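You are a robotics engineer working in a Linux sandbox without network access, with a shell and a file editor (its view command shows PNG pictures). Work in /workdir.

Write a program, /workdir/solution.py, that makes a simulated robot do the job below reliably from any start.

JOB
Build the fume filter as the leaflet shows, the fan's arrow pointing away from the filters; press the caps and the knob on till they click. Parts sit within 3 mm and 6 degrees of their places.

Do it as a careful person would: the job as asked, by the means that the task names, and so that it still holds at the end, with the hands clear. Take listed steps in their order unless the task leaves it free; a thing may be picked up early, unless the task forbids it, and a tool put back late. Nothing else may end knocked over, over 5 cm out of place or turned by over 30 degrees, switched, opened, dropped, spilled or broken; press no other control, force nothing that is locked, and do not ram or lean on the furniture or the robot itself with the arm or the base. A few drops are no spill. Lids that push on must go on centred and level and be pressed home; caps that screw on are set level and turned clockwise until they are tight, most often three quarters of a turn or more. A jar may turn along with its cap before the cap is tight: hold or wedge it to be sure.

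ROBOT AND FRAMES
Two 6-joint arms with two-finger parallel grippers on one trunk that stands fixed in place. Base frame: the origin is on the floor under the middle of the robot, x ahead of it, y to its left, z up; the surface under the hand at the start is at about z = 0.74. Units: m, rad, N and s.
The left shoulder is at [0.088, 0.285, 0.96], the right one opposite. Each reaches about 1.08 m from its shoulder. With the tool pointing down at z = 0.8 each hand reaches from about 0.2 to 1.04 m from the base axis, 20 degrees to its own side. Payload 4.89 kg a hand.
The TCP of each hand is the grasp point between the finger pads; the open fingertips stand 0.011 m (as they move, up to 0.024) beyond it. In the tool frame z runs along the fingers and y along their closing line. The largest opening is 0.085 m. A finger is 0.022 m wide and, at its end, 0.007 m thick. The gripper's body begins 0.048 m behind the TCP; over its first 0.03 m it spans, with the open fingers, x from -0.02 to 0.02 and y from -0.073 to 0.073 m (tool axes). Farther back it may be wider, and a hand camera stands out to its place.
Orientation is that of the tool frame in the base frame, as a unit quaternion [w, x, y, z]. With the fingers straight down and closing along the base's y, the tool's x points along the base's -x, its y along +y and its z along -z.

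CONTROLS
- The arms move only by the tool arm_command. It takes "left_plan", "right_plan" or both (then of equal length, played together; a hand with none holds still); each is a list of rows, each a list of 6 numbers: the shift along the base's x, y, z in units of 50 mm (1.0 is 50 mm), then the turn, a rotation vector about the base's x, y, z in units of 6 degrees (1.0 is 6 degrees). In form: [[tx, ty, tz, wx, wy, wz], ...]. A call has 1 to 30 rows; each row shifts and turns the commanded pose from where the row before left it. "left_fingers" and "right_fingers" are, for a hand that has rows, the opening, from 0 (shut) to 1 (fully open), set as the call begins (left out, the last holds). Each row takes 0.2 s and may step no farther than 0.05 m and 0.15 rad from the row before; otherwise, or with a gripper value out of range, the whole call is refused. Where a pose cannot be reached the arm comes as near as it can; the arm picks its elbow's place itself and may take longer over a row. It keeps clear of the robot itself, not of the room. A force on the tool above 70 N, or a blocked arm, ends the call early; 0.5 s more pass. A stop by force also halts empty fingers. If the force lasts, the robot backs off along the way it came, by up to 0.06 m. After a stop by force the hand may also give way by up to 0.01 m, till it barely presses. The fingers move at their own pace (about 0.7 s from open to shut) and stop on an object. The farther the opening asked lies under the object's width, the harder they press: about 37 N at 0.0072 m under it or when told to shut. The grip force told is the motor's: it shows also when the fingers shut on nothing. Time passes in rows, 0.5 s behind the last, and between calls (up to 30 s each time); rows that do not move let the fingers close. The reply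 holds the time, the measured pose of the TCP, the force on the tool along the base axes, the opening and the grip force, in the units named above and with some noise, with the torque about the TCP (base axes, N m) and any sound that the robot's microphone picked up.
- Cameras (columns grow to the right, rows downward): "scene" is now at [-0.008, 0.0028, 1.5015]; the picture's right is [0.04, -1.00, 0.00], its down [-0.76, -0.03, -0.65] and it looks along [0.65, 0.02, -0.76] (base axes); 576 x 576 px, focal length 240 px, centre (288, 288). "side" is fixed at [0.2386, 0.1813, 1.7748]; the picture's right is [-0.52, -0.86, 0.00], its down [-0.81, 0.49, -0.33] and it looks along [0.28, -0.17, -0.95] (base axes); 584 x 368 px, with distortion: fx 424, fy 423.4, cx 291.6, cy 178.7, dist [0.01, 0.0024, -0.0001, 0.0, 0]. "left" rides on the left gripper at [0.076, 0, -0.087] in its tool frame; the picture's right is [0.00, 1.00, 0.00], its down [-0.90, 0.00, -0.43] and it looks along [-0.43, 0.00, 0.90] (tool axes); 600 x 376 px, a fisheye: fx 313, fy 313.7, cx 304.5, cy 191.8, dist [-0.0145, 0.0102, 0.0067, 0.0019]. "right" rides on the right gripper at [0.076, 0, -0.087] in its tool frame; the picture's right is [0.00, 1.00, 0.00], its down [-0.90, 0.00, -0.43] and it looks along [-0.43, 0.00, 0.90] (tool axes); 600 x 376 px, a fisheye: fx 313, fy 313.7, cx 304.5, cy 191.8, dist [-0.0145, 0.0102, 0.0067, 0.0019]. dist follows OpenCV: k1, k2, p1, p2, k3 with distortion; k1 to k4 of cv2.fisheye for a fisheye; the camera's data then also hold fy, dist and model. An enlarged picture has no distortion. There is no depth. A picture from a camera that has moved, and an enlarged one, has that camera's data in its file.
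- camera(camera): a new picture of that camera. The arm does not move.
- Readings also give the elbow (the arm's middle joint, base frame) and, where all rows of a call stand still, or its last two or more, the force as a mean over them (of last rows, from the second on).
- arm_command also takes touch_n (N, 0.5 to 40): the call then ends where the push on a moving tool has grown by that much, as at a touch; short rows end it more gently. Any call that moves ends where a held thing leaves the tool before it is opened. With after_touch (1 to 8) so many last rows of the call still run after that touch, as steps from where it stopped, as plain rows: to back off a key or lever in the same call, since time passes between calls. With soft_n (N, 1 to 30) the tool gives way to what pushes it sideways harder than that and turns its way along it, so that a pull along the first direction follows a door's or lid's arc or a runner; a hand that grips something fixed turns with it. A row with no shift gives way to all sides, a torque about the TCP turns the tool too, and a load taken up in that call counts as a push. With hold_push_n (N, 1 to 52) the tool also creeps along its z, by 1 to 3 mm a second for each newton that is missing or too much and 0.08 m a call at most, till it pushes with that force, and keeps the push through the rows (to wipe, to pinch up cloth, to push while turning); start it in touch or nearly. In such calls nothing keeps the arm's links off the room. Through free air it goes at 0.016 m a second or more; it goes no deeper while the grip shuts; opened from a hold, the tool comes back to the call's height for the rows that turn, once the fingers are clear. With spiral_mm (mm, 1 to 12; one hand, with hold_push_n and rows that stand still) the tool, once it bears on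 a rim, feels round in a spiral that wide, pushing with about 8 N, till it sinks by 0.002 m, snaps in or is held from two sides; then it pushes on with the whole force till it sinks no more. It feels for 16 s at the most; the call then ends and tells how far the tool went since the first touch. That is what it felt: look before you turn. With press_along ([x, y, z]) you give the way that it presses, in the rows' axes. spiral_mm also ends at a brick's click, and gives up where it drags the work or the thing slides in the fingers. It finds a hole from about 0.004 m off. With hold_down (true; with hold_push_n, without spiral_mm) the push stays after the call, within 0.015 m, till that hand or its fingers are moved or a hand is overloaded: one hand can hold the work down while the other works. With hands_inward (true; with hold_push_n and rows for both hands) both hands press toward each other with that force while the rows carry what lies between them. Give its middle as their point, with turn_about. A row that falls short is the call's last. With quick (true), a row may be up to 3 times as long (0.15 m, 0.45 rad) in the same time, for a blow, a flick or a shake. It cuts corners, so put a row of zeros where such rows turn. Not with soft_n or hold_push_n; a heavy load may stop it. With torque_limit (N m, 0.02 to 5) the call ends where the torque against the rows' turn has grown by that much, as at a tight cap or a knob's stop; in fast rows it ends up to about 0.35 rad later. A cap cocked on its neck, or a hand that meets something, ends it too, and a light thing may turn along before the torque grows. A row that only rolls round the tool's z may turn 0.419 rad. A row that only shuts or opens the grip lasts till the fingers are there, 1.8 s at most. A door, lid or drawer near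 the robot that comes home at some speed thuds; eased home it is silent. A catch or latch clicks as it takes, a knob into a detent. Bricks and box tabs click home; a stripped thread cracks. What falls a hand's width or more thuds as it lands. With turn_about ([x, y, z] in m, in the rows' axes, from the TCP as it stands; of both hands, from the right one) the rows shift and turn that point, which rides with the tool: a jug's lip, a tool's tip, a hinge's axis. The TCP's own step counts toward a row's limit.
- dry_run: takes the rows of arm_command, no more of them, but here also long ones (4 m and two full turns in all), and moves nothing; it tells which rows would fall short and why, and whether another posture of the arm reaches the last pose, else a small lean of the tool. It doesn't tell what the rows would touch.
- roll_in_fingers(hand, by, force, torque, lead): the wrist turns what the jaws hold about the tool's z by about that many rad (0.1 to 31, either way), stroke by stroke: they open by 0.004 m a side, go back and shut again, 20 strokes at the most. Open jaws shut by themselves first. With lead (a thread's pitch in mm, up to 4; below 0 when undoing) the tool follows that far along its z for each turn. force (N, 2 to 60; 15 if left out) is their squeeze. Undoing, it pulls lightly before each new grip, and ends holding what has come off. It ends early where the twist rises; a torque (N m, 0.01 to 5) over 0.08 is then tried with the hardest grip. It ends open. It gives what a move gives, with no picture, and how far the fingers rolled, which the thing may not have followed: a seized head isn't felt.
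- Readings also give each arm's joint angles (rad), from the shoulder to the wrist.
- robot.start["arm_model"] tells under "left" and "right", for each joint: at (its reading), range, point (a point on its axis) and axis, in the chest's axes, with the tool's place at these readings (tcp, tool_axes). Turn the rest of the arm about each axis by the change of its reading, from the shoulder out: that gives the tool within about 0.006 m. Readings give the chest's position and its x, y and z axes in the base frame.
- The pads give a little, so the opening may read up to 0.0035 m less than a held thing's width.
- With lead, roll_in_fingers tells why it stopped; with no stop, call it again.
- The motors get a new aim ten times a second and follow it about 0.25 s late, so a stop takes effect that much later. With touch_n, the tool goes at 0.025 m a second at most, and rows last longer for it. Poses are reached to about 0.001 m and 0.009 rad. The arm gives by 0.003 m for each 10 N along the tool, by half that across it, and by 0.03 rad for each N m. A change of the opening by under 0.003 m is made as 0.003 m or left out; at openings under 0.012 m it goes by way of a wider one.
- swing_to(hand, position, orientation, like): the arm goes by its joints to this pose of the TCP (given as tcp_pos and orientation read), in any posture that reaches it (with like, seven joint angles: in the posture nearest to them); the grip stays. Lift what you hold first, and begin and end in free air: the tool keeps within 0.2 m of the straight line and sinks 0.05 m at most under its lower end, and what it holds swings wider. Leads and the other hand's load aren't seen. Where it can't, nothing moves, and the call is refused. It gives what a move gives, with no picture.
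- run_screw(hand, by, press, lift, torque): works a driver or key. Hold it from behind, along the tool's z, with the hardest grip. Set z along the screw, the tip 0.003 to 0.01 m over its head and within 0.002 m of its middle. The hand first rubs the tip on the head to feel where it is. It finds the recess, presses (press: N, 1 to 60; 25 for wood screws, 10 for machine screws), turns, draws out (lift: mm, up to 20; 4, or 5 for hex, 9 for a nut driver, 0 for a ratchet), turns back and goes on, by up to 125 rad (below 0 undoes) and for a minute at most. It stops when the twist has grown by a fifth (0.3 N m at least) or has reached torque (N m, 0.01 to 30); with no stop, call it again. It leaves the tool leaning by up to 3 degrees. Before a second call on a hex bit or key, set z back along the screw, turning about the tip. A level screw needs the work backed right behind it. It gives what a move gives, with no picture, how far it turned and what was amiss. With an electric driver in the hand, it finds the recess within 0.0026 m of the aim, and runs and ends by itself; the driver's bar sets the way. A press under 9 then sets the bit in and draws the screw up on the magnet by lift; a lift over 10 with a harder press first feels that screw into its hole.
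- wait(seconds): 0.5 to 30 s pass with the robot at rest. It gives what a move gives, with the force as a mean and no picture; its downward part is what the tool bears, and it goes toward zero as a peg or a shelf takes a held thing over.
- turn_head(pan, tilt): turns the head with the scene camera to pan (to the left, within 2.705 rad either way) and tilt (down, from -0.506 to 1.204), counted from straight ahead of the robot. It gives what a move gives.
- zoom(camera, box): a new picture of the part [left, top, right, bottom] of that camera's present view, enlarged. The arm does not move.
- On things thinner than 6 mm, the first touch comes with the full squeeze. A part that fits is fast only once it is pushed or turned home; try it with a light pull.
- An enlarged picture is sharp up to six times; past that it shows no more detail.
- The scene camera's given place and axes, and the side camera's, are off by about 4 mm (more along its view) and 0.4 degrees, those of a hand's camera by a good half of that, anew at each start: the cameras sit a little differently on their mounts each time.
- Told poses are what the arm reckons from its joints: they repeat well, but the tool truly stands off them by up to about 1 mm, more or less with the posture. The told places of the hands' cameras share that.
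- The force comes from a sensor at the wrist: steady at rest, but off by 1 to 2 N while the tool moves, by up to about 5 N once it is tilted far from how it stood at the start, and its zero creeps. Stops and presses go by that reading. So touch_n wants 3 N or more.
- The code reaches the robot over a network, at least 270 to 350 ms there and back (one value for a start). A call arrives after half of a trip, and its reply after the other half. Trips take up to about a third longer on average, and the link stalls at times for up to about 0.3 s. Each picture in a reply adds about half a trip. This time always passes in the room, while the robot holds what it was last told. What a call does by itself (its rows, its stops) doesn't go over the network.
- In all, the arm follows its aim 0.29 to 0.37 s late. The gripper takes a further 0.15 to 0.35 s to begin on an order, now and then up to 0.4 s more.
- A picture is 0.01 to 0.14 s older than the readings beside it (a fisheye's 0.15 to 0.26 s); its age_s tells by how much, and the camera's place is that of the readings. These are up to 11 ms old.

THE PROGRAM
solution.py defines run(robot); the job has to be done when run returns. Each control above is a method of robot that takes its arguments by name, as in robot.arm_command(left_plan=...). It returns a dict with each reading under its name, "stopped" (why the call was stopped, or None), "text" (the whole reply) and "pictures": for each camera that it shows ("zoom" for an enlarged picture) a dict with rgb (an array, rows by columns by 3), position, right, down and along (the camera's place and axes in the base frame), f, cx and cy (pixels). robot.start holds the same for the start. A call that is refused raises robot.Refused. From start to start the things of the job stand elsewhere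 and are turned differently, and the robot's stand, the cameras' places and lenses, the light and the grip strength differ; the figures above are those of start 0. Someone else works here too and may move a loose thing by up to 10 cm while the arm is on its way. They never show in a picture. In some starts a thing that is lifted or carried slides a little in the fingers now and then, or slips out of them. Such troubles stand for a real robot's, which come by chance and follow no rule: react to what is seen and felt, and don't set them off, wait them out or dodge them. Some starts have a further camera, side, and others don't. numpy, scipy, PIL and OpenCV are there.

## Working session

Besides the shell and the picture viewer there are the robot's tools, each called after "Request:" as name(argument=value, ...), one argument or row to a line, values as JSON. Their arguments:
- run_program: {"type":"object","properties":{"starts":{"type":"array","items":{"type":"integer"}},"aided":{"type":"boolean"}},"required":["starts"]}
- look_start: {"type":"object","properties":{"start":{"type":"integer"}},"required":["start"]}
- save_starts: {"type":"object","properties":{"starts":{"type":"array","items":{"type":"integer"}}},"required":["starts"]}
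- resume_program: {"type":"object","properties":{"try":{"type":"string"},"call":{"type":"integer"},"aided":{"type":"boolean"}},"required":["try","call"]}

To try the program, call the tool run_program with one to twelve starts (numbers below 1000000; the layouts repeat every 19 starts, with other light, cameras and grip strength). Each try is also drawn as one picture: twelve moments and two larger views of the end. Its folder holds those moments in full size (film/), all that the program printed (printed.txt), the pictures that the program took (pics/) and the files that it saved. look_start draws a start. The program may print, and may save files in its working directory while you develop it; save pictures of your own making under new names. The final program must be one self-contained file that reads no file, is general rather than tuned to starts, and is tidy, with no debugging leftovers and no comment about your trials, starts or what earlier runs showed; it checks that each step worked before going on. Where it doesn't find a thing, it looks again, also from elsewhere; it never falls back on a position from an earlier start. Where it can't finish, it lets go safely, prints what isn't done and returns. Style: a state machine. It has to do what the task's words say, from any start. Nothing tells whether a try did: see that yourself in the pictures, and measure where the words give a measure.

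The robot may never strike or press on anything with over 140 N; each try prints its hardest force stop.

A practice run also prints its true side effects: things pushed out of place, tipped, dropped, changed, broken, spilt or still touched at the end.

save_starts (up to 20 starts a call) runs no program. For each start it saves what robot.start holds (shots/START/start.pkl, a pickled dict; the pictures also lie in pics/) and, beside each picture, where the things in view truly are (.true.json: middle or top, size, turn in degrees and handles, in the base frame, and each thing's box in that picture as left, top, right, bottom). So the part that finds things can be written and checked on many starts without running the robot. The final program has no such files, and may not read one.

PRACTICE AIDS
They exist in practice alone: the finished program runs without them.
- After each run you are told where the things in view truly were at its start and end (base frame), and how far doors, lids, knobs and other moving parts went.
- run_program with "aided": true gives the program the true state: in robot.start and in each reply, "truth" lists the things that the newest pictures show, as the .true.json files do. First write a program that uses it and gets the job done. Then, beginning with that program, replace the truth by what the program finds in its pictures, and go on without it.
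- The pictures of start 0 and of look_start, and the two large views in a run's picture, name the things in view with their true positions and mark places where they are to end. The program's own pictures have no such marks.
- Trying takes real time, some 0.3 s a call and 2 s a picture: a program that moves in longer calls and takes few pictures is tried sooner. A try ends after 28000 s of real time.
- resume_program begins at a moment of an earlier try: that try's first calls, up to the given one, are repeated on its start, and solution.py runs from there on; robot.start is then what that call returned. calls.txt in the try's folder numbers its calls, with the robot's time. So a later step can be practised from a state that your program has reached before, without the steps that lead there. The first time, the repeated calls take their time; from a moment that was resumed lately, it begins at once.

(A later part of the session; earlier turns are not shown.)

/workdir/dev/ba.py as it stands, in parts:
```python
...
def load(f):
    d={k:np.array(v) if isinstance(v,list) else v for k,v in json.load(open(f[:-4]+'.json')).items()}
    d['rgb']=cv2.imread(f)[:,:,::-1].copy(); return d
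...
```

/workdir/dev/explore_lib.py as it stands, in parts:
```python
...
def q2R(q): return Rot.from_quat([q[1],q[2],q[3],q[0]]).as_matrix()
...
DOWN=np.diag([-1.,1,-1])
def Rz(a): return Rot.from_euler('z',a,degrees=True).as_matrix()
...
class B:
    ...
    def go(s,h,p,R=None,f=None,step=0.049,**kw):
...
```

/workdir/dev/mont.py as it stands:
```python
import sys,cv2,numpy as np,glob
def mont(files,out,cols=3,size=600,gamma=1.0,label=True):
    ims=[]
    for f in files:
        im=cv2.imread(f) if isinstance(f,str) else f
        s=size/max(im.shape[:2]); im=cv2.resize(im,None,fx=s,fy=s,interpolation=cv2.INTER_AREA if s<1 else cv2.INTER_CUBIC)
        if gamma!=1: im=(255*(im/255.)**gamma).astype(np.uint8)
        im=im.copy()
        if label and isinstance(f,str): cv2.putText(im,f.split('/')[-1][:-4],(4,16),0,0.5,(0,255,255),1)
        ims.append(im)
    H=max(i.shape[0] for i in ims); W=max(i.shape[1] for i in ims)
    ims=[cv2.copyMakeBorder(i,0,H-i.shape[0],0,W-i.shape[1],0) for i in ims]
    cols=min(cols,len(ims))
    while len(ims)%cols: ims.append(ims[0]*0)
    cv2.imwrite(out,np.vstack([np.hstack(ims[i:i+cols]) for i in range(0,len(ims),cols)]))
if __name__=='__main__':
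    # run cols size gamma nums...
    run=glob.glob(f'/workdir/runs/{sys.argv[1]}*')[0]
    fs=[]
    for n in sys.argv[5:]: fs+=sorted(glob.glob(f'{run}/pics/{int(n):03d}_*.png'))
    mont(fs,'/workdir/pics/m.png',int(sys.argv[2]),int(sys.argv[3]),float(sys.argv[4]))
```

Request:
run_program(
  starts=[0],
)

```text
start 0: the program ran to its end; ended at 125 s after 93 calls; force stops 0; side effects: ff carbon1 is still touched; picture: runs/005_start0/film.png
truly, at the start (base frame, m): filter base middle [0.601, 0.023, 0.794], turned -87.0 degrees; slotted post middle [0.577, -0.182, 0.79], turned -98.0 degrees; slotted post middle [0.577, -0.242, 0.79], turned -91.0 degrees; slotted post middle [0.578, -0.302, 0.79], turned -84.0 degrees; slotted post middle [0.579, -0.362, 0.79], turned -77.0 degrees; side window middle [0.636, -0.271, 0.789], turned 1.0 degrees; end grille middle [0.51, 0.232, 0.789], turned -91.0 degrees; side window middle [0.686, -0.271, 0.789], turned 1.0 degrees; end grille middle [0.646, 0.425, 0.789], turned -91.0 degrees; dust screen middle [0.51, 0.292, 0.789], turned -91.0 degrees; pleated filter middle [0.765, 0.355, 0.751], turned 23.0 degrees; carbon cassette middle [0.512, 0.431, 0.789], turned -91.0 degrees; carbon cassette middle [0.645, 0.26, 0.789], turned -91.0 degrees; filter fan middle [0.511, 0.361, 0.789], turned 89.0 degrees; filter lid middle [0.468, -0.273, 0.763], turned -89.0 degrees; rod cap middle [0.58, 0.328, 0.756], turned 14.0 degrees
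truly, at the end (base frame, m): filter base middle [0.599, 0.018, 0.794], turned -86.0 degrees; slotted post middle [0.577, -0.182, 0.79], turned -98.0 degrees; slotted post middle [0.577, -0.242, 0.79], turned -91.0 degrees; slotted post middle [0.578, -0.302, 0.79], turned -84.0 degrees; slotted post middle [0.579, -0.362, 0.79], turned -77.0 degrees; side window middle [0.636, -0.271, 0.789], turned 1.0 degrees; end grille middle [0.51, 0.232, 0.789], turned -91.0 degrees; side window middle [0.686, -0.271, 0.789], turned 1.0 degrees; end grille middle [0.646, 0.425, 0.789], turned -91.0 degrees; dust screen middle [0.51, 0.292, 0.789], turned -91.0 degrees; pleated filter middle [0.765, 0.355, 0.751], turned 23.0 degrees; carbon cassette middle [0.512, 0.431, 0.789], turned -91.0 degrees; carbon cassette middle [0.623, 0.025, 0.817], turned -91.0 degrees; filter fan middle [0.511, 0.361, 0.789], turned 89.0 degrees; filter lid middle [0.468, -0.273, 0.763], turned -89.0 degrees; rod cap middle [0.58, 0.328, 0.756], turned 14.0 degrees
ow 1 (right hand): the force on the tool changed by as much as was asked; the commanded pose now lies on the row's line, as far along as the tool got
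t: 75.6
left_tcp_pos: [0.5486, 0.4004, 1.1]
left_orientation: [-0.002, 0.0, 1.0, -0.001]
left_ft_force: [-0.3, 0.2, 0.3]
left_ft_torque: [-0.02, -0.05, -0.01]
left_opening: 0.0853
left_grasp_force: 0.1
left_joint angles: [-0.237, -0.044, 0.0, 1.723, 1.676, 1.571, -0.239]
left_elbow: [0.0429, 0.4089, 1.3849]
right_tcp_pos: [0.5764, -0.1818, 0.8287]
right_orientation: [0.001, 0.071, 0.997, -0.001]
right_ft_force: [-0.1, -0.3, 1.9]
right_ft_torque: [0.04, -0.06, 0.02]
right_opening: 0.02
right_grasp_force: 37.1
right_joint angles: [0.195, 0.424, 0.0, 1.93, 2.356, 1.573, 0.339]
right_elbow: [0.2301, -0.3789, 1.3469]
right joints allow a turn about the tool's z of: [2.618, -3.316]
chest position: [-0.0, 0.0, 0.9602]
chest axes: [[1.0, 0.0, 0.0], [0.0, 1.0, 0.0], [0.0, 0.0, 1.0]]
head pan, tilt: [0.035, 0.867]
stopped in row 1 (right hand): the force on the tool changed by as much as was asked; the commanded pose now lies on the row's line, as far along as the tool got
at t 83.3 dp [-0.2 -0.4  0.2] dw [-0.  6. -0.] F [0.2, 0.0, 0.7] [0.0, 0.04, 0.01] o 0.0251 0.1
grip t 85.0 dp [-0.2 -0.5  0.2] dw [-0.  6. -2.] F [0.3, -0.1, 0.7] [0.03, 0.07, -0.03] o 0.0051 35.0
up t 86.5 dp [-0.2 -0.5  0.2] dw [-0.  6. -0.] F [0.2, -0.2, -1.0] [0.04, 0.04, -0.01] o 0.0049 35.1
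STOP stopped in row 1 (right hand): the force on the tool changed by as much as was asked; the commanded pose now lies on the row's line, as far along as the tool got
dn t 90.8 dp [0. 0. 0.] dw [0. 0. 0.] F [0.5, 0.1, 0.9] [0.01, -0.03, 0.0] o 0.0049 34.5
rod t 99.7 dp [-0.3 -0.5  0.5] dw [-2. -0.  4.] F [0.2, -0.5, 0.4] [0.11, -0.01, 0.0] o 0.0049 34.7
pull t 100.8 dp [-0.3  0.3  0.5] dw [0. 0. 4.] F [-0.9, 1.9, 1.7] [0.18, -0.01, 0.02] o 0.0049 34.8
pull t 101.9 dp [-0.1  0.5  0.6] dw [-2. -0.  6.] F [0.7, 1.7, 0.3] [0.12, -0.07, 0.03] o 0.0049 35.4
pull t 102.9 dp [-0.1  0.6  0.4] dw [0. 0. 6.] F [0.5, 1.4, 0.6] [0.0, 0.05, 0.02] o 0.0049 34.6
pull t 104.0 dp [-0.2  0.5  0.6] dw [0. 0. 6.] F [-0.1, 2.6, 0.7] [0.08, 0.13, 0.02] o 0.0049 34.7
pull t 105.1 dp [-0.1  0.9  0.4] dw [0. 0. 6.] F [-0.1, 2.7, 1.2] [0.13, 0.08, 0.04] o 0.0049 35.1
pull t 106.2 dp [0.1 0.  0.5] dw [0. 0. 6.] F [-1.6, 2.3, 2.9] [0.19, 0.03, 0.02] o 0.0049 34.6
grip t 117.5 dp [-1.7  0.6  0.1] dw [ 0.  4. -1.] F [0.1, 0.5, 0.3] [-0.04, 0.01, 0.0] o 0.0159 36.5
real 99.07929921150208
```

```bash
cd /workdir; d=$(ls -d runs/*|tail -1); grep -v -E "^(left|chest|head|right_(elbow|joint|ori))" $d/printed.txt; ls $d/pics/*.png | xargs -n1 basename | tr '\n' ' '
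```

```text
move t 1.4 dp [-0.2 -0.1 -0.4] dw [ 4. -2.  0.] F [0.0, 0.2, -0.1] [-0.04, 0.03, 0.0] o 0.0853 0.1
wait t 2.6 dp [ 0.1  0.2 -0.4] dw [0. 0. 0.] F [-0.2, 0.3, 0.1] [-0.05, 0.01, 0.01] o 0.0853 0.0
wait t 3.9 dp [ 0.1  0.2 -0.4] dw [0. 0. 0.] F [0.2, 0.2, 0.1] [-0.04, 0.05, 0.01] o 0.0853 0.1
wait t 5.2 dp [ 0.1  0.2 -0.4] dw [0. 0. 0.] F [0.2, 0.3, 0.1] [-0.04, 0.06, 0.01] o 0.0853 0.0
move t 8.3 dp [-0.6 -0.3 -0.2] dw [-1.  1.  6.] F [-0.5, -0.5, 0.5] [0.06, -0.08, 0.01] o 0.0853 0.0
wait t 9.5 dp [-0.6 -0.4 -0.2] dw [-3.  0.  1.] F [-0.4, -0.5, 0.4] [0.07, -0.05, 0.02] o 0.0853 0.1
wait t 10.8 dp [-0.6 -0.4 -0.2] dw [-3.  0.  1.] F [-0.4, -0.6, 0.2] [0.07, -0.05, 0.02] o 0.0853 0.1
wait t 12.1 dp [-0.6 -0.4 -0.2] dw [-3.  0.  1.] F [-0.3, -0.3, 0.3] [0.04, -0.04, 0.02] o 0.0853 0.2
[0.0003, 0, 0] t 13.2 dp [-0.9 -0.4 -0.2] dw [-3.  0.  1.] F [-0.3, -0.5, 0.4] [0.06, -0.04, 0.02] o 0.0853 0.1
[0.0003, 0, 0] t 14.2 dp [-0.2 -0.5 -0.4] dw [-3.  0.  1.] F [-0.6, -0.4, 0.3] [0.05, -0.06, 0.02] o 0.0853 0.0
[0, 0.0003, 0] t 15.3 dp [-0.3 -0.8 -0.3] dw [-3.  0.  1.] F [-0.6, -0.5, 0.0] [0.06, -0.05, 0.02] o 0.0853 0.2
[0, -0.0003, 0] t 16.4 dp [-0.3 -0.5 -0.3] dw [-3.  0.  1.] F [-0.6, -0.4, 0.4] [0.05, -0.05, 0.02] o 0.0853 0.0
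[0, 0, 0.0003] t 17.4 dp [-0.3 -0.5 -0.6] dw [-3.  0.  1.] F [-0.4, -0.3, 0.2] [0.04, -0.03, 0.02] o 0.0853 0.0
[0, 0, -0.0003] t 18.5 dp [-0.3 -0.5 -0.3] dw [-3.  0.  1.] F [-0.3, -0.5, 0.0] [0.06, -0.02, 0.02] o 0.0853 0.0
[-0.001, 0, 0] t 19.6 dp [-0.1 -0.4 -0.4] dw [-3.  0.  1.] F [-0.2, -0.7, -0.3] [0.1, -0.01, 0.02] o 0.0853 0.0
0.15 -179.868 [ 0.5504 -0.176   1.0866]
0.15 -179.868 [ 0.5504 -0.176   1.0866]
0.15 -179.353 [ 0.5509 -0.1758  1.0866]
-0.15 -179.358 [ 0.5508 -0.1757  1.0865]
-0.15 -179.868 [ 0.5503 -0.1759  1.0866]
-0.15 -179.868 [ 0.5503 -0.1759  1.0866]
real 19.363699913024902
move t 31.7 dp [-0.1 -0.2  0. ] dw [-2.  0. -2.] F [0.3, 0.0, 0.0] [-0.01, 0.05, 0.0] o 0.0853 0.0
f1.00 t 41.5 dp [-0.4 -0.2  0. ] dw [ 3. -0.  0.] F [-0.2, -0.1, 0.2] [0.03, -0.03, -0.01] o 0.0853 0.0
f0.50 t 45.6 dp [-0.4 -0.2  0. ] dw [ 3. -0.  0.] F [0.0, -0.2, 0.0] [0.04, -0.01, -0.01] o 0.0429 0.1
f0.25 t 49.2 dp [-0.4 -0.2  0.1] dw [ 3. -0.  0.] F [0.1, 0.1, -0.1] [-0.01, 0.01, -0.01] o 0.0208 0.0
f0.06 t 52.9 dp [-0.4 -0.2  0. ] dw [ 3. -0.  0.] F [0.1, 0.0, 0.2] [0.0, 0.01, -0.02] o 0.0059 0.0
f0.00 t 56.6 dp [-0.4 -0.2  0. ] dw [ 3. -0.  0.] F [0.0, -0.1, -0.1] [0.02, -0.01, -0.01] o 0.0 29.1
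at t 65.5 dp [-1.   0.5 -0.2] dw [-2.  4. -0.] F [-0.2, -0.2, 0.5] [0.05, 0.01, 0.02] o 0.0381 0.0
grip t 67.2 dp [-0.9  0.4 -0.2] dw [-2.  4. -0.] F [-0.3, -0.3, 0.4] [0.05, 0.01, 0.02] o 0.02 37.1
t: 67.2
right_tcp_pos: [0.5761, -0.1816, 0.8288]
right_ft_force: [-0.3, -0.3, 0.4]
right_mean force: [-0.11, -0.35, 0.4]
right_ft_torque: [0.05, 0.01, 0.02]
right_opening: 0.02
right_grasp_force: 37.1
right joints allow a turn about the tool's z of: [2.618, -3.316]
up t 68.7 dp [-1.4  0.3 -0.3] dw [-0. -2. -0.] F [0.1, 0.0, -0.8] [0.02, 0.03, -0.02] o 0.02 36.5
over t 70.2 dp [ 0.1  0.5 -1. ] dw [-0.  4. -2.] F [0.3, -0.4, -0.4] [0.07, 0.06, 0.0] o 0.02 36.4
STOP stopped in row 1 (right hand): the force on the tool changed by as much as was asked; the commanded pose now lies on the row's line, as far along as the tool got
t: 75.6
right_tcp_pos: [0.5764, -0.1818, 0.8287]
right_ft_force: [-0.1, -0.3, 1.9]
right_ft_torque: [0.04, -0.06, 0.02]
right_opening: 0.02
right_grasp_force: 37.1
right joints allow a turn about the tool's z of: [2.618, -3.316]
stopped in row 1 (right hand): the force on the tool changed by as much as was asked; the commanded pose now lies on the row's line, as far along as the tool got
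at t 83.3 dp [-0.2 -0.4  0.2] dw [-0.  6. -0.] F [0.2, 0.0, 0.7] [0.0, 0.04, 0.01] o 0.0251 0.1
grip t 85.0 dp [-0.2 -0.5  0.2] dw [-0.  6. -2.] F [0.3, -0.1, 0.7] [0.03, 0.07, -0.03] o 0.0051 35.0
up t 86.5 dp [-0.2 -0.5  0.2] dw [-0.  6. -0.] F [0.2, -0.2, -1.0] [0.04, 0.04, -0.01] o 0.0049 35.1
STOP stopped in row 1 (right hand): the force on the tool changed by as much as was asked; the commanded pose now lies on the row's line, as far along as the tool got
dn t 90.8 dp [0. 0. 0.] dw [0. 0. 0.] F [0.5, 0.1, 0.9] [0.01, -0.03, 0.0] o 0.0049 34.5
rod t 99.7 dp [-0.3 -0.5  0.5] dw [-2. -0.  4.] F [0.2, -0.5, 0.4] [0.11, -0.01, 0.0] o 0.0049 34.7
pull t 100.8 dp [-0.3  0.3  0.5] dw [0. 0. 4.] F [-0.9, 1.9, 1.7] [0.18, -0.01, 0.02] o 0.0049 34.8
pull t 101.9 dp [-0.1  0.5  0.6] dw [-2. -0.  6.] F [0.7, 1.7, 0.3] [0.12, -0.07, 0.03] o 0.0049 35.4
pull t 102.9 dp [-0.1  0.6  0.4] dw [0. 0. 6.] F [0.5, 1.4, 0.6] [0.0, 0.05, 0.02] o 0.0049 34.6
pull t 104.0 dp [-0.2  0.5  0.6] dw [0. 0. 6.] F [-0.1, 2.6, 0.7] [0.08, 0.13, 0.02] o 0.0049 34.7
pull t 105.1 dp [-0.1  0.9  0.4] dw [0. 0. 6.] F [-0.1, 2.7, 1.2] [0.13, 0.08, 0.04] o 0.0049 35.1
pull t 106.2 dp [0.1 0.  0.5] dw [0. 0. 6.] F [-1.6, 2.3, 2.9] [0.19, 0.03, 0.02] o 0.0049 34.6
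grip t 117.5 dp [-1.7  0.6  0.1] dw [ 0.  4. -1.] F [0.1, 0.5, 0.3] [-0.04, 0.01, 0.0] o 0.0159 36.5
real 99.07929921150208
000_left.png 000_right.png 000_scene.png 000_side.png 020_right.png 023_right.png 025_right.png 027_right.png 029_right.png 032_right.png 036_zoom.png 041_zoom.png 044_zoom.png 048_zoom.png 052_zoom.png 055_zoom.png 059_right.png 065_right.png 066_zoom.png 075_right.png 080_right.png 081_zoom.png 082_zoom.png 104_left.png 112_left.png 113_zoom.png 
```

```bash
cd /workdir; python3 dev/mont.py 005 3 560 0.55 36 41 44 48 52 55
```

```text
(no output)
```

View /workdir/pics/m.png

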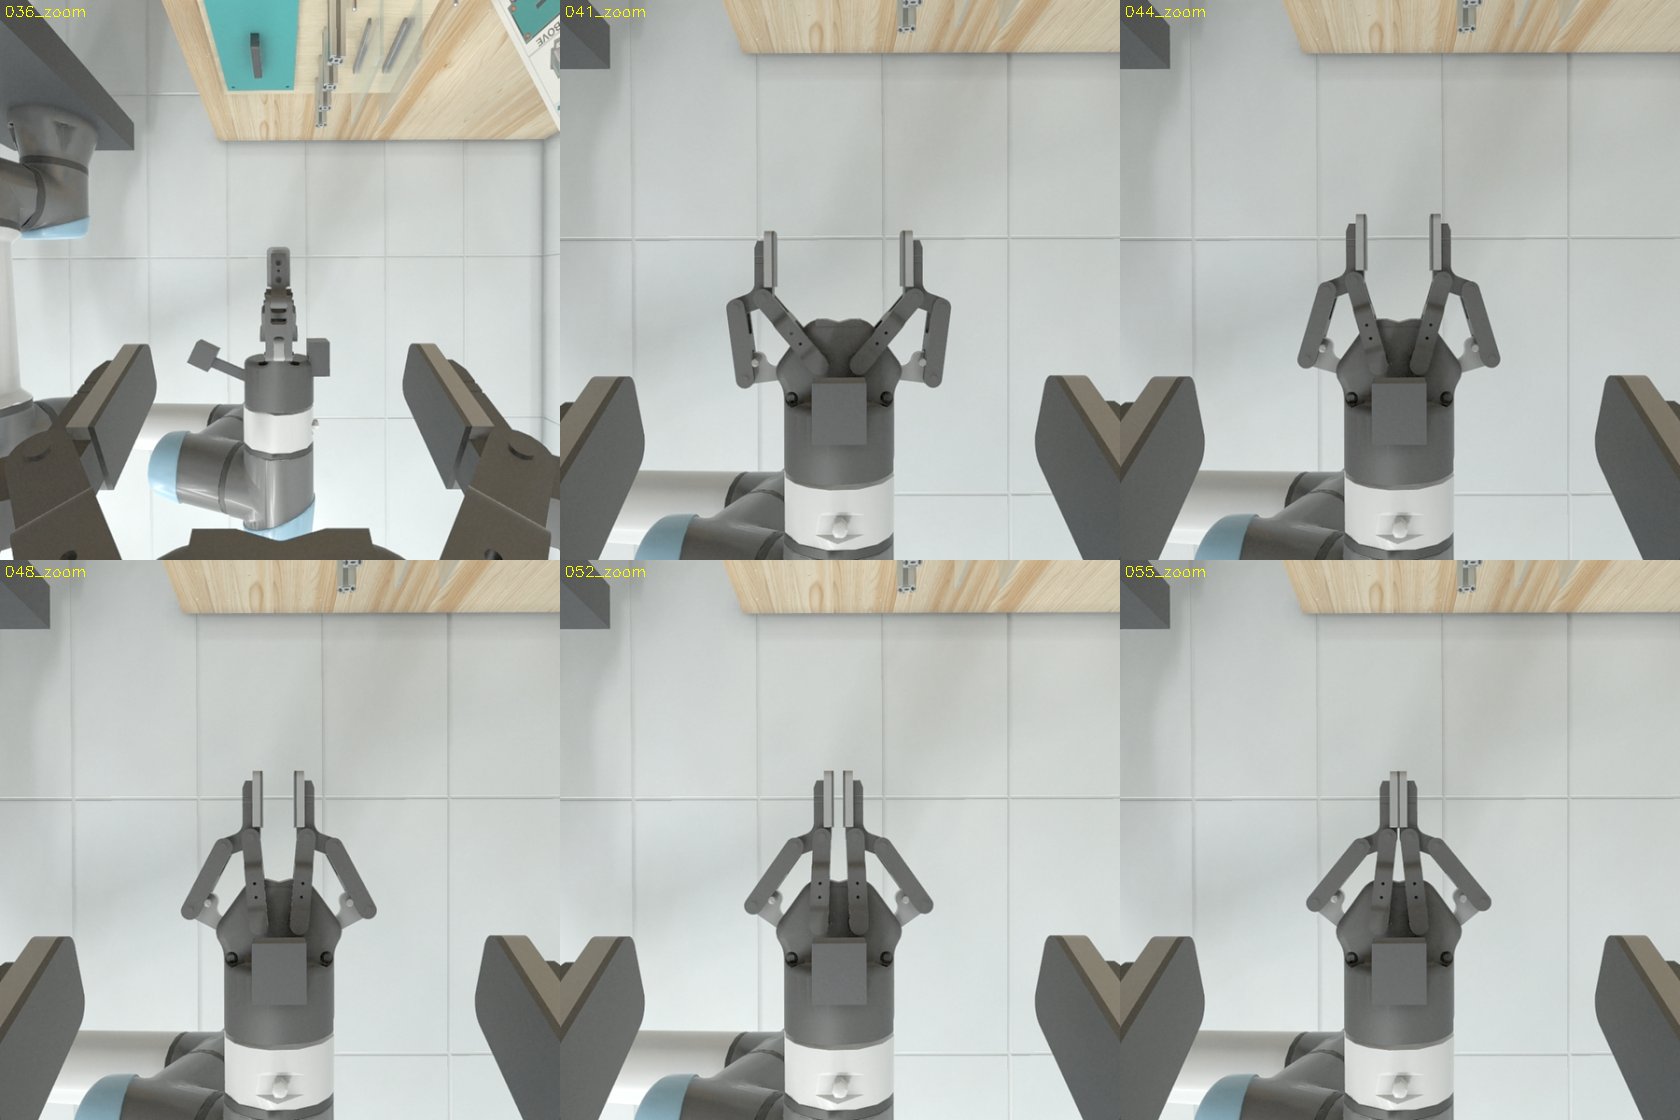

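```bash
cd /workdir; python3 - <<'EOF'
import sys; sys.path.insert(0,'dev')
from mont import mont
import glob
fs=[glob.glob(f'runs/005_start0/pics/{n:03d}_*.png')[0] for n in (66,81,82,113,59,75)]
mont(fs,'pics/m2.png',3,560,0.8)
EOF
```

```text
(no output)
```

View /workdir/pics/m2.png

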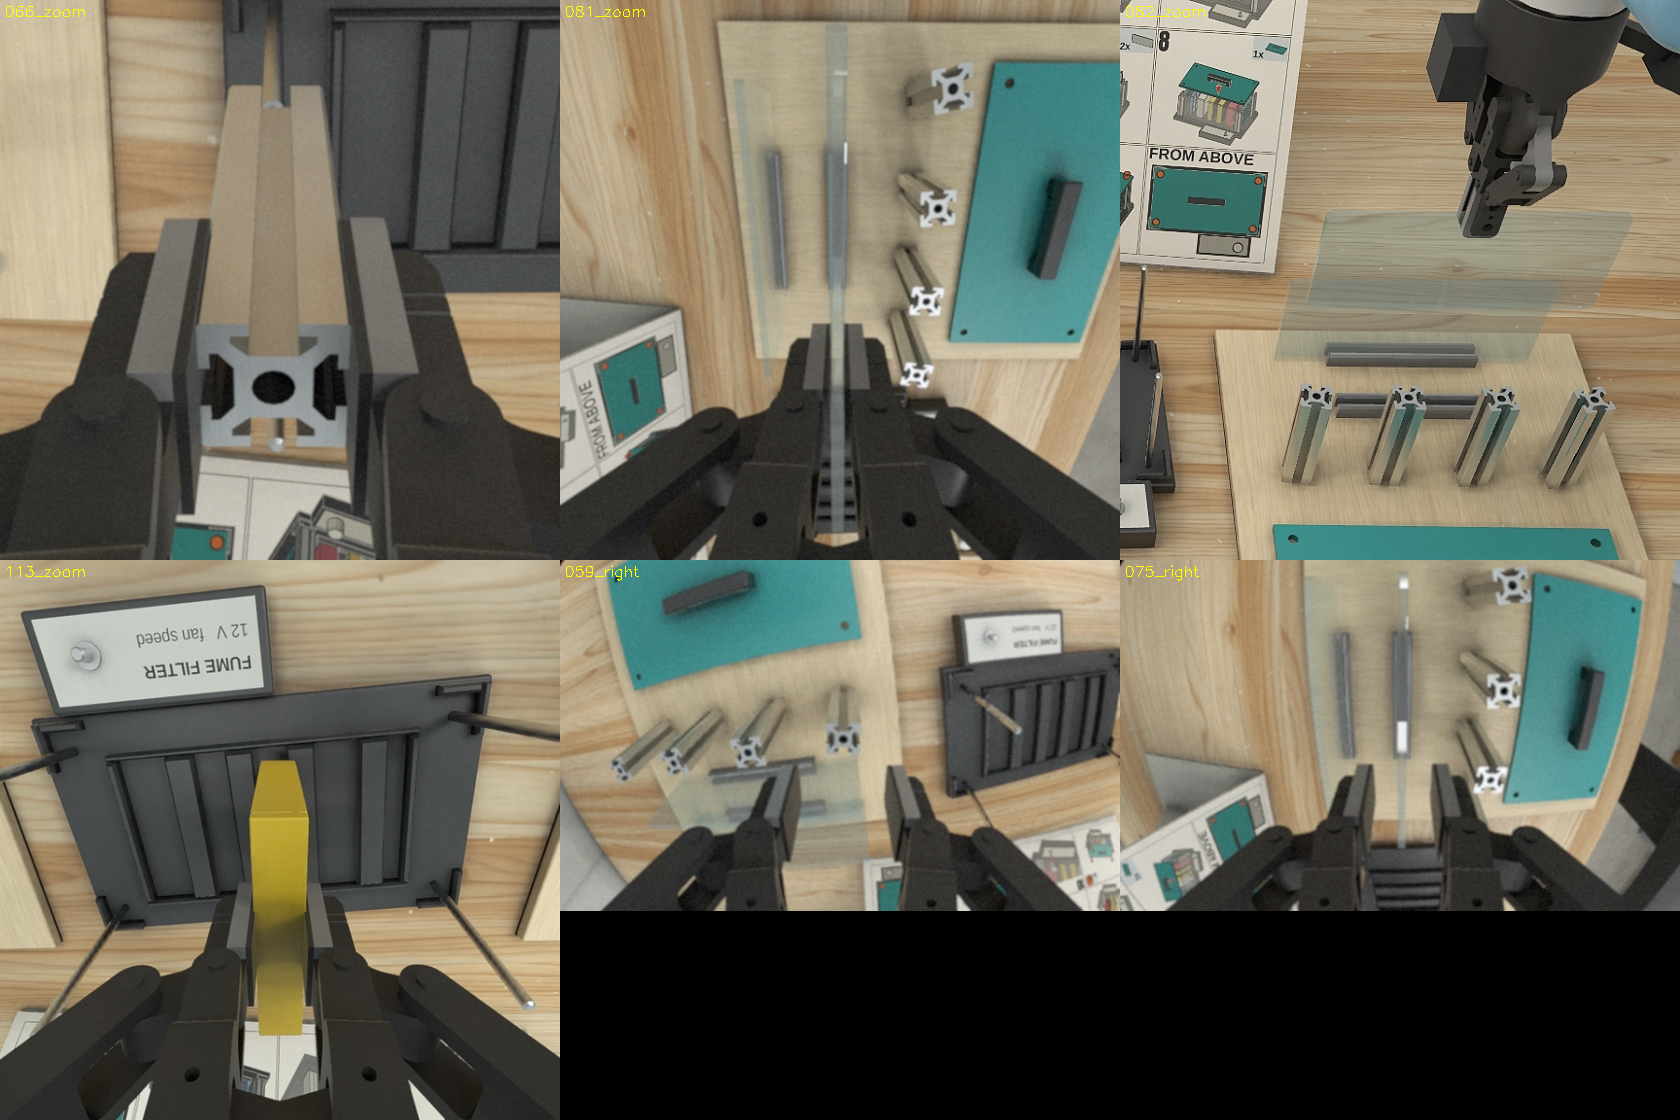

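```bash
cd /workdir
cat dev/explore_lib.py > solution.py; cat >> solution.py <<'EOF'
def run(robot):
    b=B(robot); h='right'; log=[]
    def rec(r,tag): log.append((tag,b.p[h].copy(),b.R[h].copy(),r[h+'_tcp_pos'],r[h+'_orientation'],r[h+'_joint angles'],r['t']))
    b.go(h,[0.7,-0.1,0.95]); robot.wait(seconds=1)
    for ax in range(3):
        for sg in (1,-1):
            for i in range(20):
                d=np.zeros(3); d[ax]=sg*0.00015
                rec(b.go(h,b.p[h]+d),'t%d'%ax)
    for sg in (1,-1):
        for i in range(20):
            rec(b.go(h,b.p[h],Rz(sg*0.08)@b.R[h]),'yaw')
    rng=np.random.default_rng(0); p0=b.p[h].copy()
    for i in range(16):
        d=rng.normal(size=3)*0.004; a=rng.normal()*1.5
        b.go(h,p0+d,Rz(a)@DOWN); rec(b.go(h,p0,DOWN),'ret')
    for i in range(12):
        b.go(h,p0+[0,0,0.01],DOWN); rec(b.go(h,p0+[i*0.0001,0,0],Rz(i*0.06)@DOWN),'dn')
    for i in range(40):
        rec(b.go(h,b.p[h]+[0,0,-0.001]),'desc')
    pickle.dump(log,open('log.pkl','wb'))
EOF
```

```text
(no output)
```

Request:
run_program(
  starts=[0],
)

```text
start 0: the program ran to its end; ended at 279 s after 258 calls; force stops 0; side effects: none; picture: runs/006_start0/film.png
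truly, at the start (base frame, m): filter base middle [0.601, 0.023, 0.794], turned -87.0 degrees; slotted post middle [0.577, -0.182, 0.79], turned -98.0 degrees; slotted post middle [0.577, -0.242, 0.79], turned -91.0 degrees; slotted post middle [0.578, -0.302, 0.79], turned -84.0 degrees; slotted post middle [0.579, -0.362, 0.79], turned -77.0 degrees; side window middle [0.636, -0.271, 0.789], turned 1.0 degrees; end grille middle [0.51, 0.232, 0.789], turned -91.0 degrees; side window middle [0.686, -0.271, 0.789], turned 1.0 degrees; end grille middle [0.646, 0.425, 0.789], turned -91.0 degrees; dust screen middle [0.51, 0.292, 0.789], turned -91.0 degrees; pleated filter middle [0.765, 0.355, 0.751], turned 23.0 degrees; carbon cassette middle [0.512, 0.431, 0.789], turned -91.0 degrees; carbon cassette middle [0.645, 0.26, 0.789], turned -91.0 degrees; filter fan middle [0.511, 0.361, 0.789], turned 89.0 degrees; filter lid middle [0.468, -0.273, 0.763], turned -89.0 degrees; rod cap middle [0.58, 0.328, 0.756], turned 14.0 degrees
truly, at the end (base frame, m): filter base middle [0.601, 0.023, 0.794], turned -87.0 degrees; slotted post middle [0.577, -0.182, 0.79], turned -98.0 degrees; slotted post middle [0.577, -0.242, 0.79], turned -91.0 degrees; slotted post middle [0.578, -0.302, 0.79], turned -84.0 degrees; slotted post middle [0.579, -0.362, 0.79], turned -77.0 degrees; side window middle [0.636, -0.271, 0.789], turned 1.0 degrees; end grille middle [0.51, 0.232, 0.789], turned -91.0 degrees; side window middle [0.686, -0.271, 0.789], turned 1.0 degrees; end grille middle [0.646, 0.425, 0.789], turned -91.0 degrees; dust screen middle [0.51, 0.292, 0.789], turned -91.0 degrees; pleated filter middle [0.765, 0.355, 0.751], turned 23.0 degrees; carbon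 cassette middle [0.512, 0.431, 0.789], turned -91.0 degrees; carbon cassette middle [0.645, 0.26, 0.789], turned -91.0 degrees; filter fan middle [0.511, 0.361, 0.789], turned 89.0 degrees; filter lid middle [0.468, -0.273, 0.763], turned -89.0 degrees; rod cap middle [0.58, 0.328, 0.756], turned 14.0 degrees
```

```bash
cd /workdir; python3 -c "import matplotlib; print(matplotlib.__version__)"; d=$(ls -d runs/*|tail -1); cat > dev/sw.py <<'EOF'
import pickle,sys,numpy as np
sys.path.insert(0,'/workdir/dev')
from explore_lib import *
L=pickle.load(open(sys.argv[1]+'/log.pkl','rb'))
p0=np.array([0.7,-0.1,0.95]); q0=np.array(L[0][5]); prev=None
for tag,p,R,m,q,j,t in L:
    j=((np.array(j)-q0)*1000).round().astype(int)[[0,1,3,4,5,6]]
    key=(tuple(j))
    if key!=prev or tag in('ret','dn'):
        if tag=='desc': print(tag,((np.array(m)-p)*1000).round(1),(Rot.from_matrix(q2R(q)@DOWN.T).as_rotvec()*1000).round())
        else: print(tag,((p-p0)*1000).round(2),round(Rot.from_matrix(R@DOWN.T).as_rotvec()[2]*1000,1),'->',((np.array(m)-p0)*1000).round(1),j)
    prev=key
EOF
python3 dev/sw.py $d
```

```text
t0 [0.15 0.   0.  ] 0.0 -> [ 0.4  0.  -0.2] [0 0 0 0 0 0]
t0 [1.35 0.   0.  ] 0.0 -> [ 1.5 -0.1 -0.2] [-2  2 -4 -1  0  0]
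t0 [3. 0. 0.] 0.0 -> [ 2.4  0.  -0.3] [-2  5 -7 -3  0  0]
t0 [2.55 0.   0.  ] 0.0 -> [ 1.7 -0.1 -0.1] [-2  2 -4 -1  0  0]
t0 [1.05 0.   0.  ] 0.0 -> [ 0.5 -0.2 -0.2] [0 0 0 0 0 0]
t1 [0.  0.9 0. ] 0.0 -> [ 0.5  1.1 -0.1] [ 0  2 -2 -1  0  2]
t1 [0.  2.4 0. ] 0.0 -> [0.4 2.2 0.1] [ 2  2 -4 -1  0  4]
t1 [0.   1.95 0.  ] 0.0 -> [ 0.5  1.  -0.1] [ 0  2 -2 -1  0  2]
t1 [0.  0.3 0. ] 0.0 -> [ 0.6  0.  -0.1] [-2  0  0  0  0  0]
t1 [0.   0.15 0.  ] 0.0 -> [ 0.6  0.  -0.1] [0 0 0 0 0 0]
t2 [0.  0.  1.2] 0.0 -> [0.5 0.  0.9] [ 0  0 -2 -3  0  0]
t2 [0.  0.  2.7] 0.0 -> [ 0.6 -0.2  1.9] [ 0 -2 -2 -5  0  0]
t2 [0.   0.   2.25] 0.0 -> [0.7 0.  1. ] [ 0  0 -2 -3  0  0]
t2 [0.   0.   0.75] 0.0 -> [ 0.6 -0.1  0. ] [0 0 0 0 0 0]
yaw [0. 0. 0.] 5.6 -> [ 0.6 -0.1 -0.1] [ 0  0  0  0  0 -9]
yaw [0. 0. 0.] 15.4 -> [ 0.6 -0.1  0. ] [ -2   0   0   0   0 -17]
yaw [0. 0. 0.] 19.5 -> [ 0.6 -0.1  0. ] [  0   0   0   0   0 -17]
yaw [0. 0. 0.] 20.9 -> [ 0.6 -0.1  0. ] [ -2   0   0   0   0 -17]
yaw [0. 0. 0.] 23.7 -> [ 0.6 -0.1  0. ] [ -2   0   0   0   0 -26]
yaw [0. 0. 0.] 19.5 -> [ 0.6 -0.1  0. ] [ -2   0   0   0   0 -16]
yaw [0. 0. 0.] 18.2 -> [ 0.6 -0.1  0. ] [ -2   0   0   0   0 -17]
yaw [0. 0. 0.] 11.2 -> [ 0.6 -0.1  0. ] [-2  0  0  0  0 -9]
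yaw [0. 0. 0.] 2.8 -> [ 0.6 -0.1  0. ] [-2  0  0  0  0  0]
ret [0. 0. 0.] 0.0 -> [0.8 0.  0.1] [-2  0  0  0  0  0]
ret [0. 0. 0.] 0.0 -> [0.6 0.  0.1] [-2  0  0  0  0 -2]
ret [0. 0. 0.] 0.0 -> [ 0.1 -0.5 -0.3] [-2 -2  1  0  0 -2]
ret [0. 0. 0.] 0.0 -> [ 0.1 -0.5 -0.2] [-2  0  1  0  0 -3]
ret [0. 0. 0.] 0.0 -> [ 0.3  0.2 -0.2] [0 0 0 0 0 2]
ret [0. 0. 0.] 0.0 -> [ 0.4  0.3 -0.2] [0 0 1 0 0 2]
ret [0. 0. 0.] 0.0 -> [-0.1  0.4 -0.1] [ 0 -2  3  2  0  5]
ret [0. 0. 0.] 0.0 -> [-0.3  0.2 -0.1] [ 0 -2  1  0  0  7]
ret [0. 0. 0.] 0.0 -> [-0.1  0.  -0.1] [ 0 -2  3  2  0  4]
ret [0. 0. 0.] 0.0 -> [ 0.   0.2 -0.1] [ 0 -2  1  0  0  2]
ret [0. 0. 0.] 0.0 -> [0.1 0.3 0. ] [ 0  0  1  0 -2  2]
ret [0. 0. 0.] 0.0 -> [ 0.   0.3 -0.3] [ 0  0  1  2  0 -2]
ret [0. 0. 0.] 0.0 -> [ 0.   0.  -0.6] [-2 -2  3  2 -2  4]
ret [0. 0. 0.] 0.0 -> [ 0.5 -0.1 -0.4] [-2  0  1  0  0 -5]
ret [0. 0. 0.] 0.0 -> [ 0.3 -0.4 -0.1] [-2 -2  3  2 -2 -2]
ret [0. 0. 0.] 0.0 -> [ 0.5 -0.3 -0.2] [-2  0  1  2  0 -2]
dn [0. 0. 0.] 0.0 -> [ 0.4 -0.1 -0.4] [-2 -2  3  2  0 -2]
dn [0.1 0.  0. ] 1.0 -> [ 0.3 -0.4 -0.4] [-2 -2  3  4  0 -2]
dn [0.2 0.  0. ] 2.1 -> [ 0.2 -0.6  0.5] [-2 -2  3  2  0 -2]
dn [0.3 0.  0. ] 3.1 -> [ 0.5 -0.3 -0.2] [-2 -2  3  2  0 -2]
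dn [0.4 0.  0. ] 4.2 -> [ 0.3  0.3 -0.2] [ 0  0  1  2  0 -2]
dn [0.5 0.  0. ] 5.2 -> [ 0.5  0.3 -0.4] [ 0  0  1  2  0 -2]
dn [0.6 0.  0. ] 6.3 -> [ 0.9  0.1 -0.4] [-2  0  1  2  0 -2]
dn [0.7 0.  0. ] 7.3 -> [ 1.1 -0.1  0.3] [-2  0 -2  0  0 -2]
dn [0.8 0.  0. ] 8.4 -> [ 1.2 -0.1  0.2] [ -2   0   0   0   0 -10]
dn [0.9 0.  0. ] 9.4 -> [ 1.4 -0.1  0.1] [ -2   0   0   2   0 -10]
dn [1. 0. 0.] 10.5 -> [ 1.1 -0.1  0.2] [ -2   0   0   2   0 -10]
dn [1.1 0.  0. ] 11.5 -> [1.3 0.  0.1] [ -2   0   0   2   0 -10]
desc [ 0.  -0.1 -0.1] [ 2. -4. 10.]
desc [-0.2 -0.2  0. ] [ 2. -4. 10.]
desc [ 0.2 -0.2 -0.2] [ 2. -2. 10.]
desc [ 0.3 -0.3 -0.2] [ 2. -2. 10.]
desc [ 0.1 -0.2 -0.1] [ 2. -2. 10.]
desc [-0.1 -0.3  0. ] [ 2. -2. 10.]
desc [ 0.1 -0.2  0. ] [ 2. -2. 10.]
desc [-0.1 -0.2 -0.1] [ 2. -2. 10.]
desc [ 0.1 -0.3 -0.1] [ 2. -2. 10.]
desc [ 0.  -0.1  0. ] [ 2. -2. 10.]
desc [ 0.2 -0.3 -0.2] [ 2. -2. 10.]
desc [ 0.1 -0.2 -0.2] [ 2. -2. 10.]
desc [-0.1 -0.4 -0.2] [ 2. -4. 10.]
desc [-0.1 -0.2 -0.3] [ 2. -4. 10.]
desc [ 0.  -0.3 -0.3] [ 2. -2. 10.]
desc [ 0.2 -0.2 -0.4] [ 2. -2. 10.]
desc [ 0.  -0.4 -0.3] [ 2. -2. 10.]
desc [ 0.1 -0.2 -0.1] [ 2. -2. 10.]
desc [ 0.  -0.3 -0.1] [ 2. -2. 10.]
desc [-0.1 -0.3 -0.5] [ 2. -2. 10.]
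desc [ 0.  -0.3 -0.5] [ 2. -2. 10.]
desc [-0.1 -0.1 -0.4] [ 2. -2. 10.]
desc [ 0.1 -0.3 -0.3] [ 2. -2. 10.]
desc [ 0.2 -0.5 -0.4] [ 2. -4. 10.]
desc [ 0.  -0.1 -0.4] [ 2. -4. 10.]
desc [-0.1 -0.3 -0.3] [ 2. -4. 10.]
desc [-0.1 -0.3 -0.6] [ 2. -4. 10.]
desc [ 0.1 -0.5 -0.4] [ 2. -4. 10.]
desc [ 0.2 -0.5 -0.5] [ 2. -4. 10.]
desc [ 0.2 -0.3 -0.7] [ 2. -4. 10.]
desc [ 0.1 -0.5 -0.6] [ 2. -2. 10.]
desc [ 0.  -0.3 -0.7] [ 2. -2. 10.]
desc [ 0.1 -0.5 -0.7] [ 2. -2. 10.]
desc [ 0.1 -0.4  0.4] [ 2. -2. 10.]
desc [ 0.1 -0.4 -0.4] [ 2. -2. 10.]
desc [ 0.  -0.4 -0.5] [ 2. -2. 10.]
desc [ 0.  -0.4 -0.7] [ 2. -2. 10.]
desc [-0.1 -0.3 -0.5] [ 2. -4. 10.]
desc [ 0.  -0.5 -0.5] [ 2. -4. 10.]Traceback (most recent call last):
  File "<string>", line 1, in <module>
    import matplotlib; print(matplotlib.__version__)
    ^^^^^^^^^^^^^^^^^
ModuleNotFoundError: No module named 'matplotlib'
```

```bash
cd /workdir; cat dev/explore_lib.py > solution.py; cat >> solution.py <<'EOF'
def run(robot):
    b=B(robot); h='right'
    r=b.go(h,[0.7,-0.1,0.95]); r=robot.wait(seconds=1)
    def st(r): return np.r_[np.array(r[h+'_tcp_pos'])*1000,Rot.from_matrix(q2R(r[h+'_orientation'])@DOWN.T).as_rotvec()*1000]
    def rows(L): return robot.arm_command(right_plan=[[x[0]/50,x[1]/50,x[2]/50]+[np.degrees(a/1000)/6 for a in x[3:]] for x in L])
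    np.set_printoptions(precision=1,suppress=True)
    Z=[0]*6
    s0=st(r)
    for d in (0.15,0.24,0.13,1.15,1.27):
        s=st(rows([[d,0,0,0,0,0]]*20+[Z]*2)); print('rows x20',d,s-s0); s0=s
        s=st(rows([[-d*20,0,0,0,0,0]]+[Z]*2)); print(' back',s-s0); s0=s
    for name,hop in (('z4',[0,0,4,0,0,0]),('z4yaw40',[0,0,4,0,0,40]),('xyz4yaw40',[4,4,4,0,0,40]),('z10yaw100',[0,0,10,0,0,100])):
        print(name); s0=st(robot.wait(seconds=.5))
        for i in range(10):
            a=np.array(hop,float); s=st(rows([a,Z,-a+[0.1,-0.1,0,0,0,1.0],Z,Z])); print('  ',s-s0-(i+1)*np.array([0.1,-0.1,0,0,0,1.0]))
    print('descents'); 
    for step in (0.5,1,2,4):
        s0=st(rows([[0,0,20,0,0,0],Z,Z]))
        for k in range(4):
            s=st(rows([[0,0,-step,0,0,0]]*int(4/step))); print(step,s-s0)
        rows([[0,0,-4,0,0,0]])
    s0=st(rows([[0,0,20,0,0,0],Z,Z]))
    for k in range(4):
        s=st(robot.arm_command(right_plan=[[0,0,-0.2,0,0,0]],touch_n=4)); print('touch',s-s0)
EOF
```

```text
(no output)
```

Request:
run_program(
  starts=[0],
)

```text
start 0: the program ran to its end; ended at 160 s after 85 calls; force stops 0; side effects: none; picture: runs/007_start0/film.png
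truly, at the start (base frame, m): filter base middle [0.601, 0.023, 0.794], turned -87.0 degrees; slotted post middle [0.577, -0.182, 0.79], turned -98.0 degrees; slotted post middle [0.577, -0.242, 0.79], turned -91.0 degrees; slotted post middle [0.578, -0.302, 0.79], turned -84.0 degrees; slotted post middle [0.579, -0.362, 0.79], turned -77.0 degrees; side window middle [0.636, -0.271, 0.789], turned 1.0 degrees; end grille middle [0.51, 0.232, 0.789], turned -91.0 degrees; side window middle [0.686, -0.271, 0.789], turned 1.0 degrees; end grille middle [0.646, 0.425, 0.789], turned -91.0 degrees; dust screen middle [0.51, 0.292, 0.789], turned -91.0 degrees; pleated filter middle [0.765, 0.355, 0.751], turned 23.0 degrees; carbon cassette middle [0.512, 0.431, 0.789], turned -91.0 degrees; carbon cassette middle [0.645, 0.26, 0.789], turned -91.0 degrees; filter fan middle [0.511, 0.361, 0.789], turned 89.0 degrees; filter lid middle [0.468, -0.273, 0.763], turned -89.0 degrees; rod cap middle [0.58, 0.328, 0.756], turned 14.0 degrees
truly, at the end (base frame, m): filter base middle [0.601, 0.023, 0.794], turned -87.0 degrees; slotted post middle [0.577, -0.182, 0.79], turned -98.0 degrees; slotted post middle [0.577, -0.242, 0.79], turned -91.0 degrees; slotted post middle [0.578, -0.302, 0.79], turned -84.0 degrees; slotted post middle [0.579, -0.362, 0.79], turned -77.0 degrees; side window middle [0.636, -0.271, 0.789], turned 1.0 degrees; end grille middle [0.51, 0.232, 0.789], turned -91.0 degrees; side window middle [0.686, -0.271, 0.789], turned 1.0 degrees; end grille middle [0.646, 0.425, 0.789], turned -91.0 degrees; dust screen middle [0.51, 0.292, 0.789], turned -91.0 degrees; pleated filter middle [0.765, 0.355, 0.751], turned 23.0 degrees; carbon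 cassette middle [0.512, 0.431, 0.789], turned -91.0 degrees; carbon cassette middle [0.645, 0.26, 0.789], turned -91.0 degrees; filter fan middle [0.511, 0.361, 0.789], turned 89.0 degrees; filter lid middle [0.468, -0.273, 0.763], turned -89.0 degrees; rod cap middle [0.58, 0.328, 0.756], turned 14.0 degrees
1  0.   0.   0. ]
 back [-4.8 -0.1  0.6  0.   0.   0. ]
rows x20 0.13 [2.1 0.1 0.1 0.  0.  0. ]
 back [-2.7  0.1 -0.3  0.   0.   0. ]
rows x20 1.15 [22.6  0.4  0.1  0.   0.   0. ]
 back [-23.5   0.    0.    0.   -2.    0. ]
rows x20 1.27 [26.1  0.3  0.   0.   2.   0. ]
 back [-25.6  -0.3  -0.1   0.   -2.    0. ]
z4
   [-0.2 -0.   0.   0.   0.  -1. ]
   [-0.3  0.1  0.1  0.   0.  -2. ]
   [ 0.6 -0.6  0.2  0.   0.  -3. ]
   [ 0.4 -0.5  0.3  0.   0.  -4. ]
   [ 0.3 -0.4  0.3  0.   0.  -5. ]
   [ 0.2 -0.3  0.3  0.  -2.   2. ]
   [ 0.1 -0.2  0.3  0.  -2.   1. ]
   [-0.  -0.2  0.2  0.  -2.  -0. ]
   [-0.1 -0.1  0.   0.  -2.  -1. ]
   [-0.2  0.  -0.1  0.  -2.  -2. ]
z4yaw40
   [ 0.7 -0.   0.   0.   2.   1. ]
   [0.6 0.1 0.  0.  2.  2. ]
   [0.3 0.2 0.2 0.  2.  5. ]
   [-0.   0.2  0.1  0.   2.   6. ]
   [-0.2  0.3  0.1  0.   2.   3. ]
   [ 0.9 -0.7 -0.1  0.   2.  -0. ]
   [ 0.8 -0.6 -0.3  0.   2.   5. ]
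   [ 0.6 -0.6 -0.2  0.   2.   6. ]
   [ 0.3 -0.6 -0.3  0.   2.   5. ]
   [ 0.2 -0.5 -0.4  0.   2.  -0. ]
xyz4yaw40
   [0.1 0.2 0.4 0.  0.  1. ]
   [-0.   0.2  0.6  0.   0.  -0. ]
   [-0.   0.2  0.2  0.   0.   5. ]
   [0.1 0.2 0.7 0.  0.  2. ]
   [-0.1  0.6  1.   0.   2.   1. ]
   [0.3 0.3 0.3 0.  0.  6. ]
   [ 0.2  0.4  0.7 -2.   2.   5. ]
   [ 0.4  0.5  0.4 -2.   2.   2. ]
   [ 0.3  0.6  0.8 -2.   2.   5. ]
   [-0.2  0.3  0.3 -2.   2.   4. ]
z10yaw100
   [ 0.4  0.2  0.3 -0.  -2.  -1. ]
   [ 0.3  0.3  0.2  0.  -2.  -0. ]
   [ 0.2  0.3  0.  -0.  -2.  -3. ]
   [ 0.9  0.2  0.1  0.  -2.  -2. ]
   [ 0.5  0.3  0.3  0.  -2.  -1. ]
   [ 0.5  0.3 -0.1  0.  -4.  -4. ]
   [ 0.4  0.4 -0.2  0.  -2.  -1. ]
   [ 0.1  0.4  0.5  2.  -2.  -0. ]
   [ 0.2  0.5  0.4  2.  -2.  -1. ]
   [ 0.8 -0.1  0.2  2.  -2.  -4. ]
descents
0.5 [ 0.1  0.  -4.4  0.   0.   0. ]
0.5 [ 0.  -0.3 -8.2  0.   0.   0. ]
0.5 [  0.   -0.1 -12.5   0.    0.    0. ]
0.5 [  0.   -0.2 -15.4   0.    0.    0. ]
1 [ 0.   0.1 -4.5  0.   0.   0. ]
1 [ 0.2  0.1 -8.8  0.   0.   0. ]
1 [  0.1   0.  -11.9   0.    0.    0. ]
1 [  0.1   0.  -16.1   0.    0.    0. ]
2 [-0.1  0.8 -3.7  0.   0.   0. ]
2 [-0.2  0.7 -7.3  0.   0.   0. ]
2 [ -0.2   0.8 -11.4   0.    0.    0. ]
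2 [ -0.2   0.6 -15.4   0.    0.    0. ]
4 [-0.1  0.1 -4.3  0.   0.   0. ]
4 [ 0.1  0.2 -8.6  0.   0.   0. ]
4 [ -0.2   0.  -12.3   0.    0.    0. ]
4 [ -0.1  -0.1 -16.3   0.    0.    0. ]
touch [  0.1  -0.1 -10.1   0.    0.    0. ]
touch [  0.1  -0.2 -20.1   0.    0.    0. ]
touch [ -0.2  -0.4 -30.2   0.    0.    0. ]
touch [  0.1  -0.4 -40.5   0.    0.    0. ]
```

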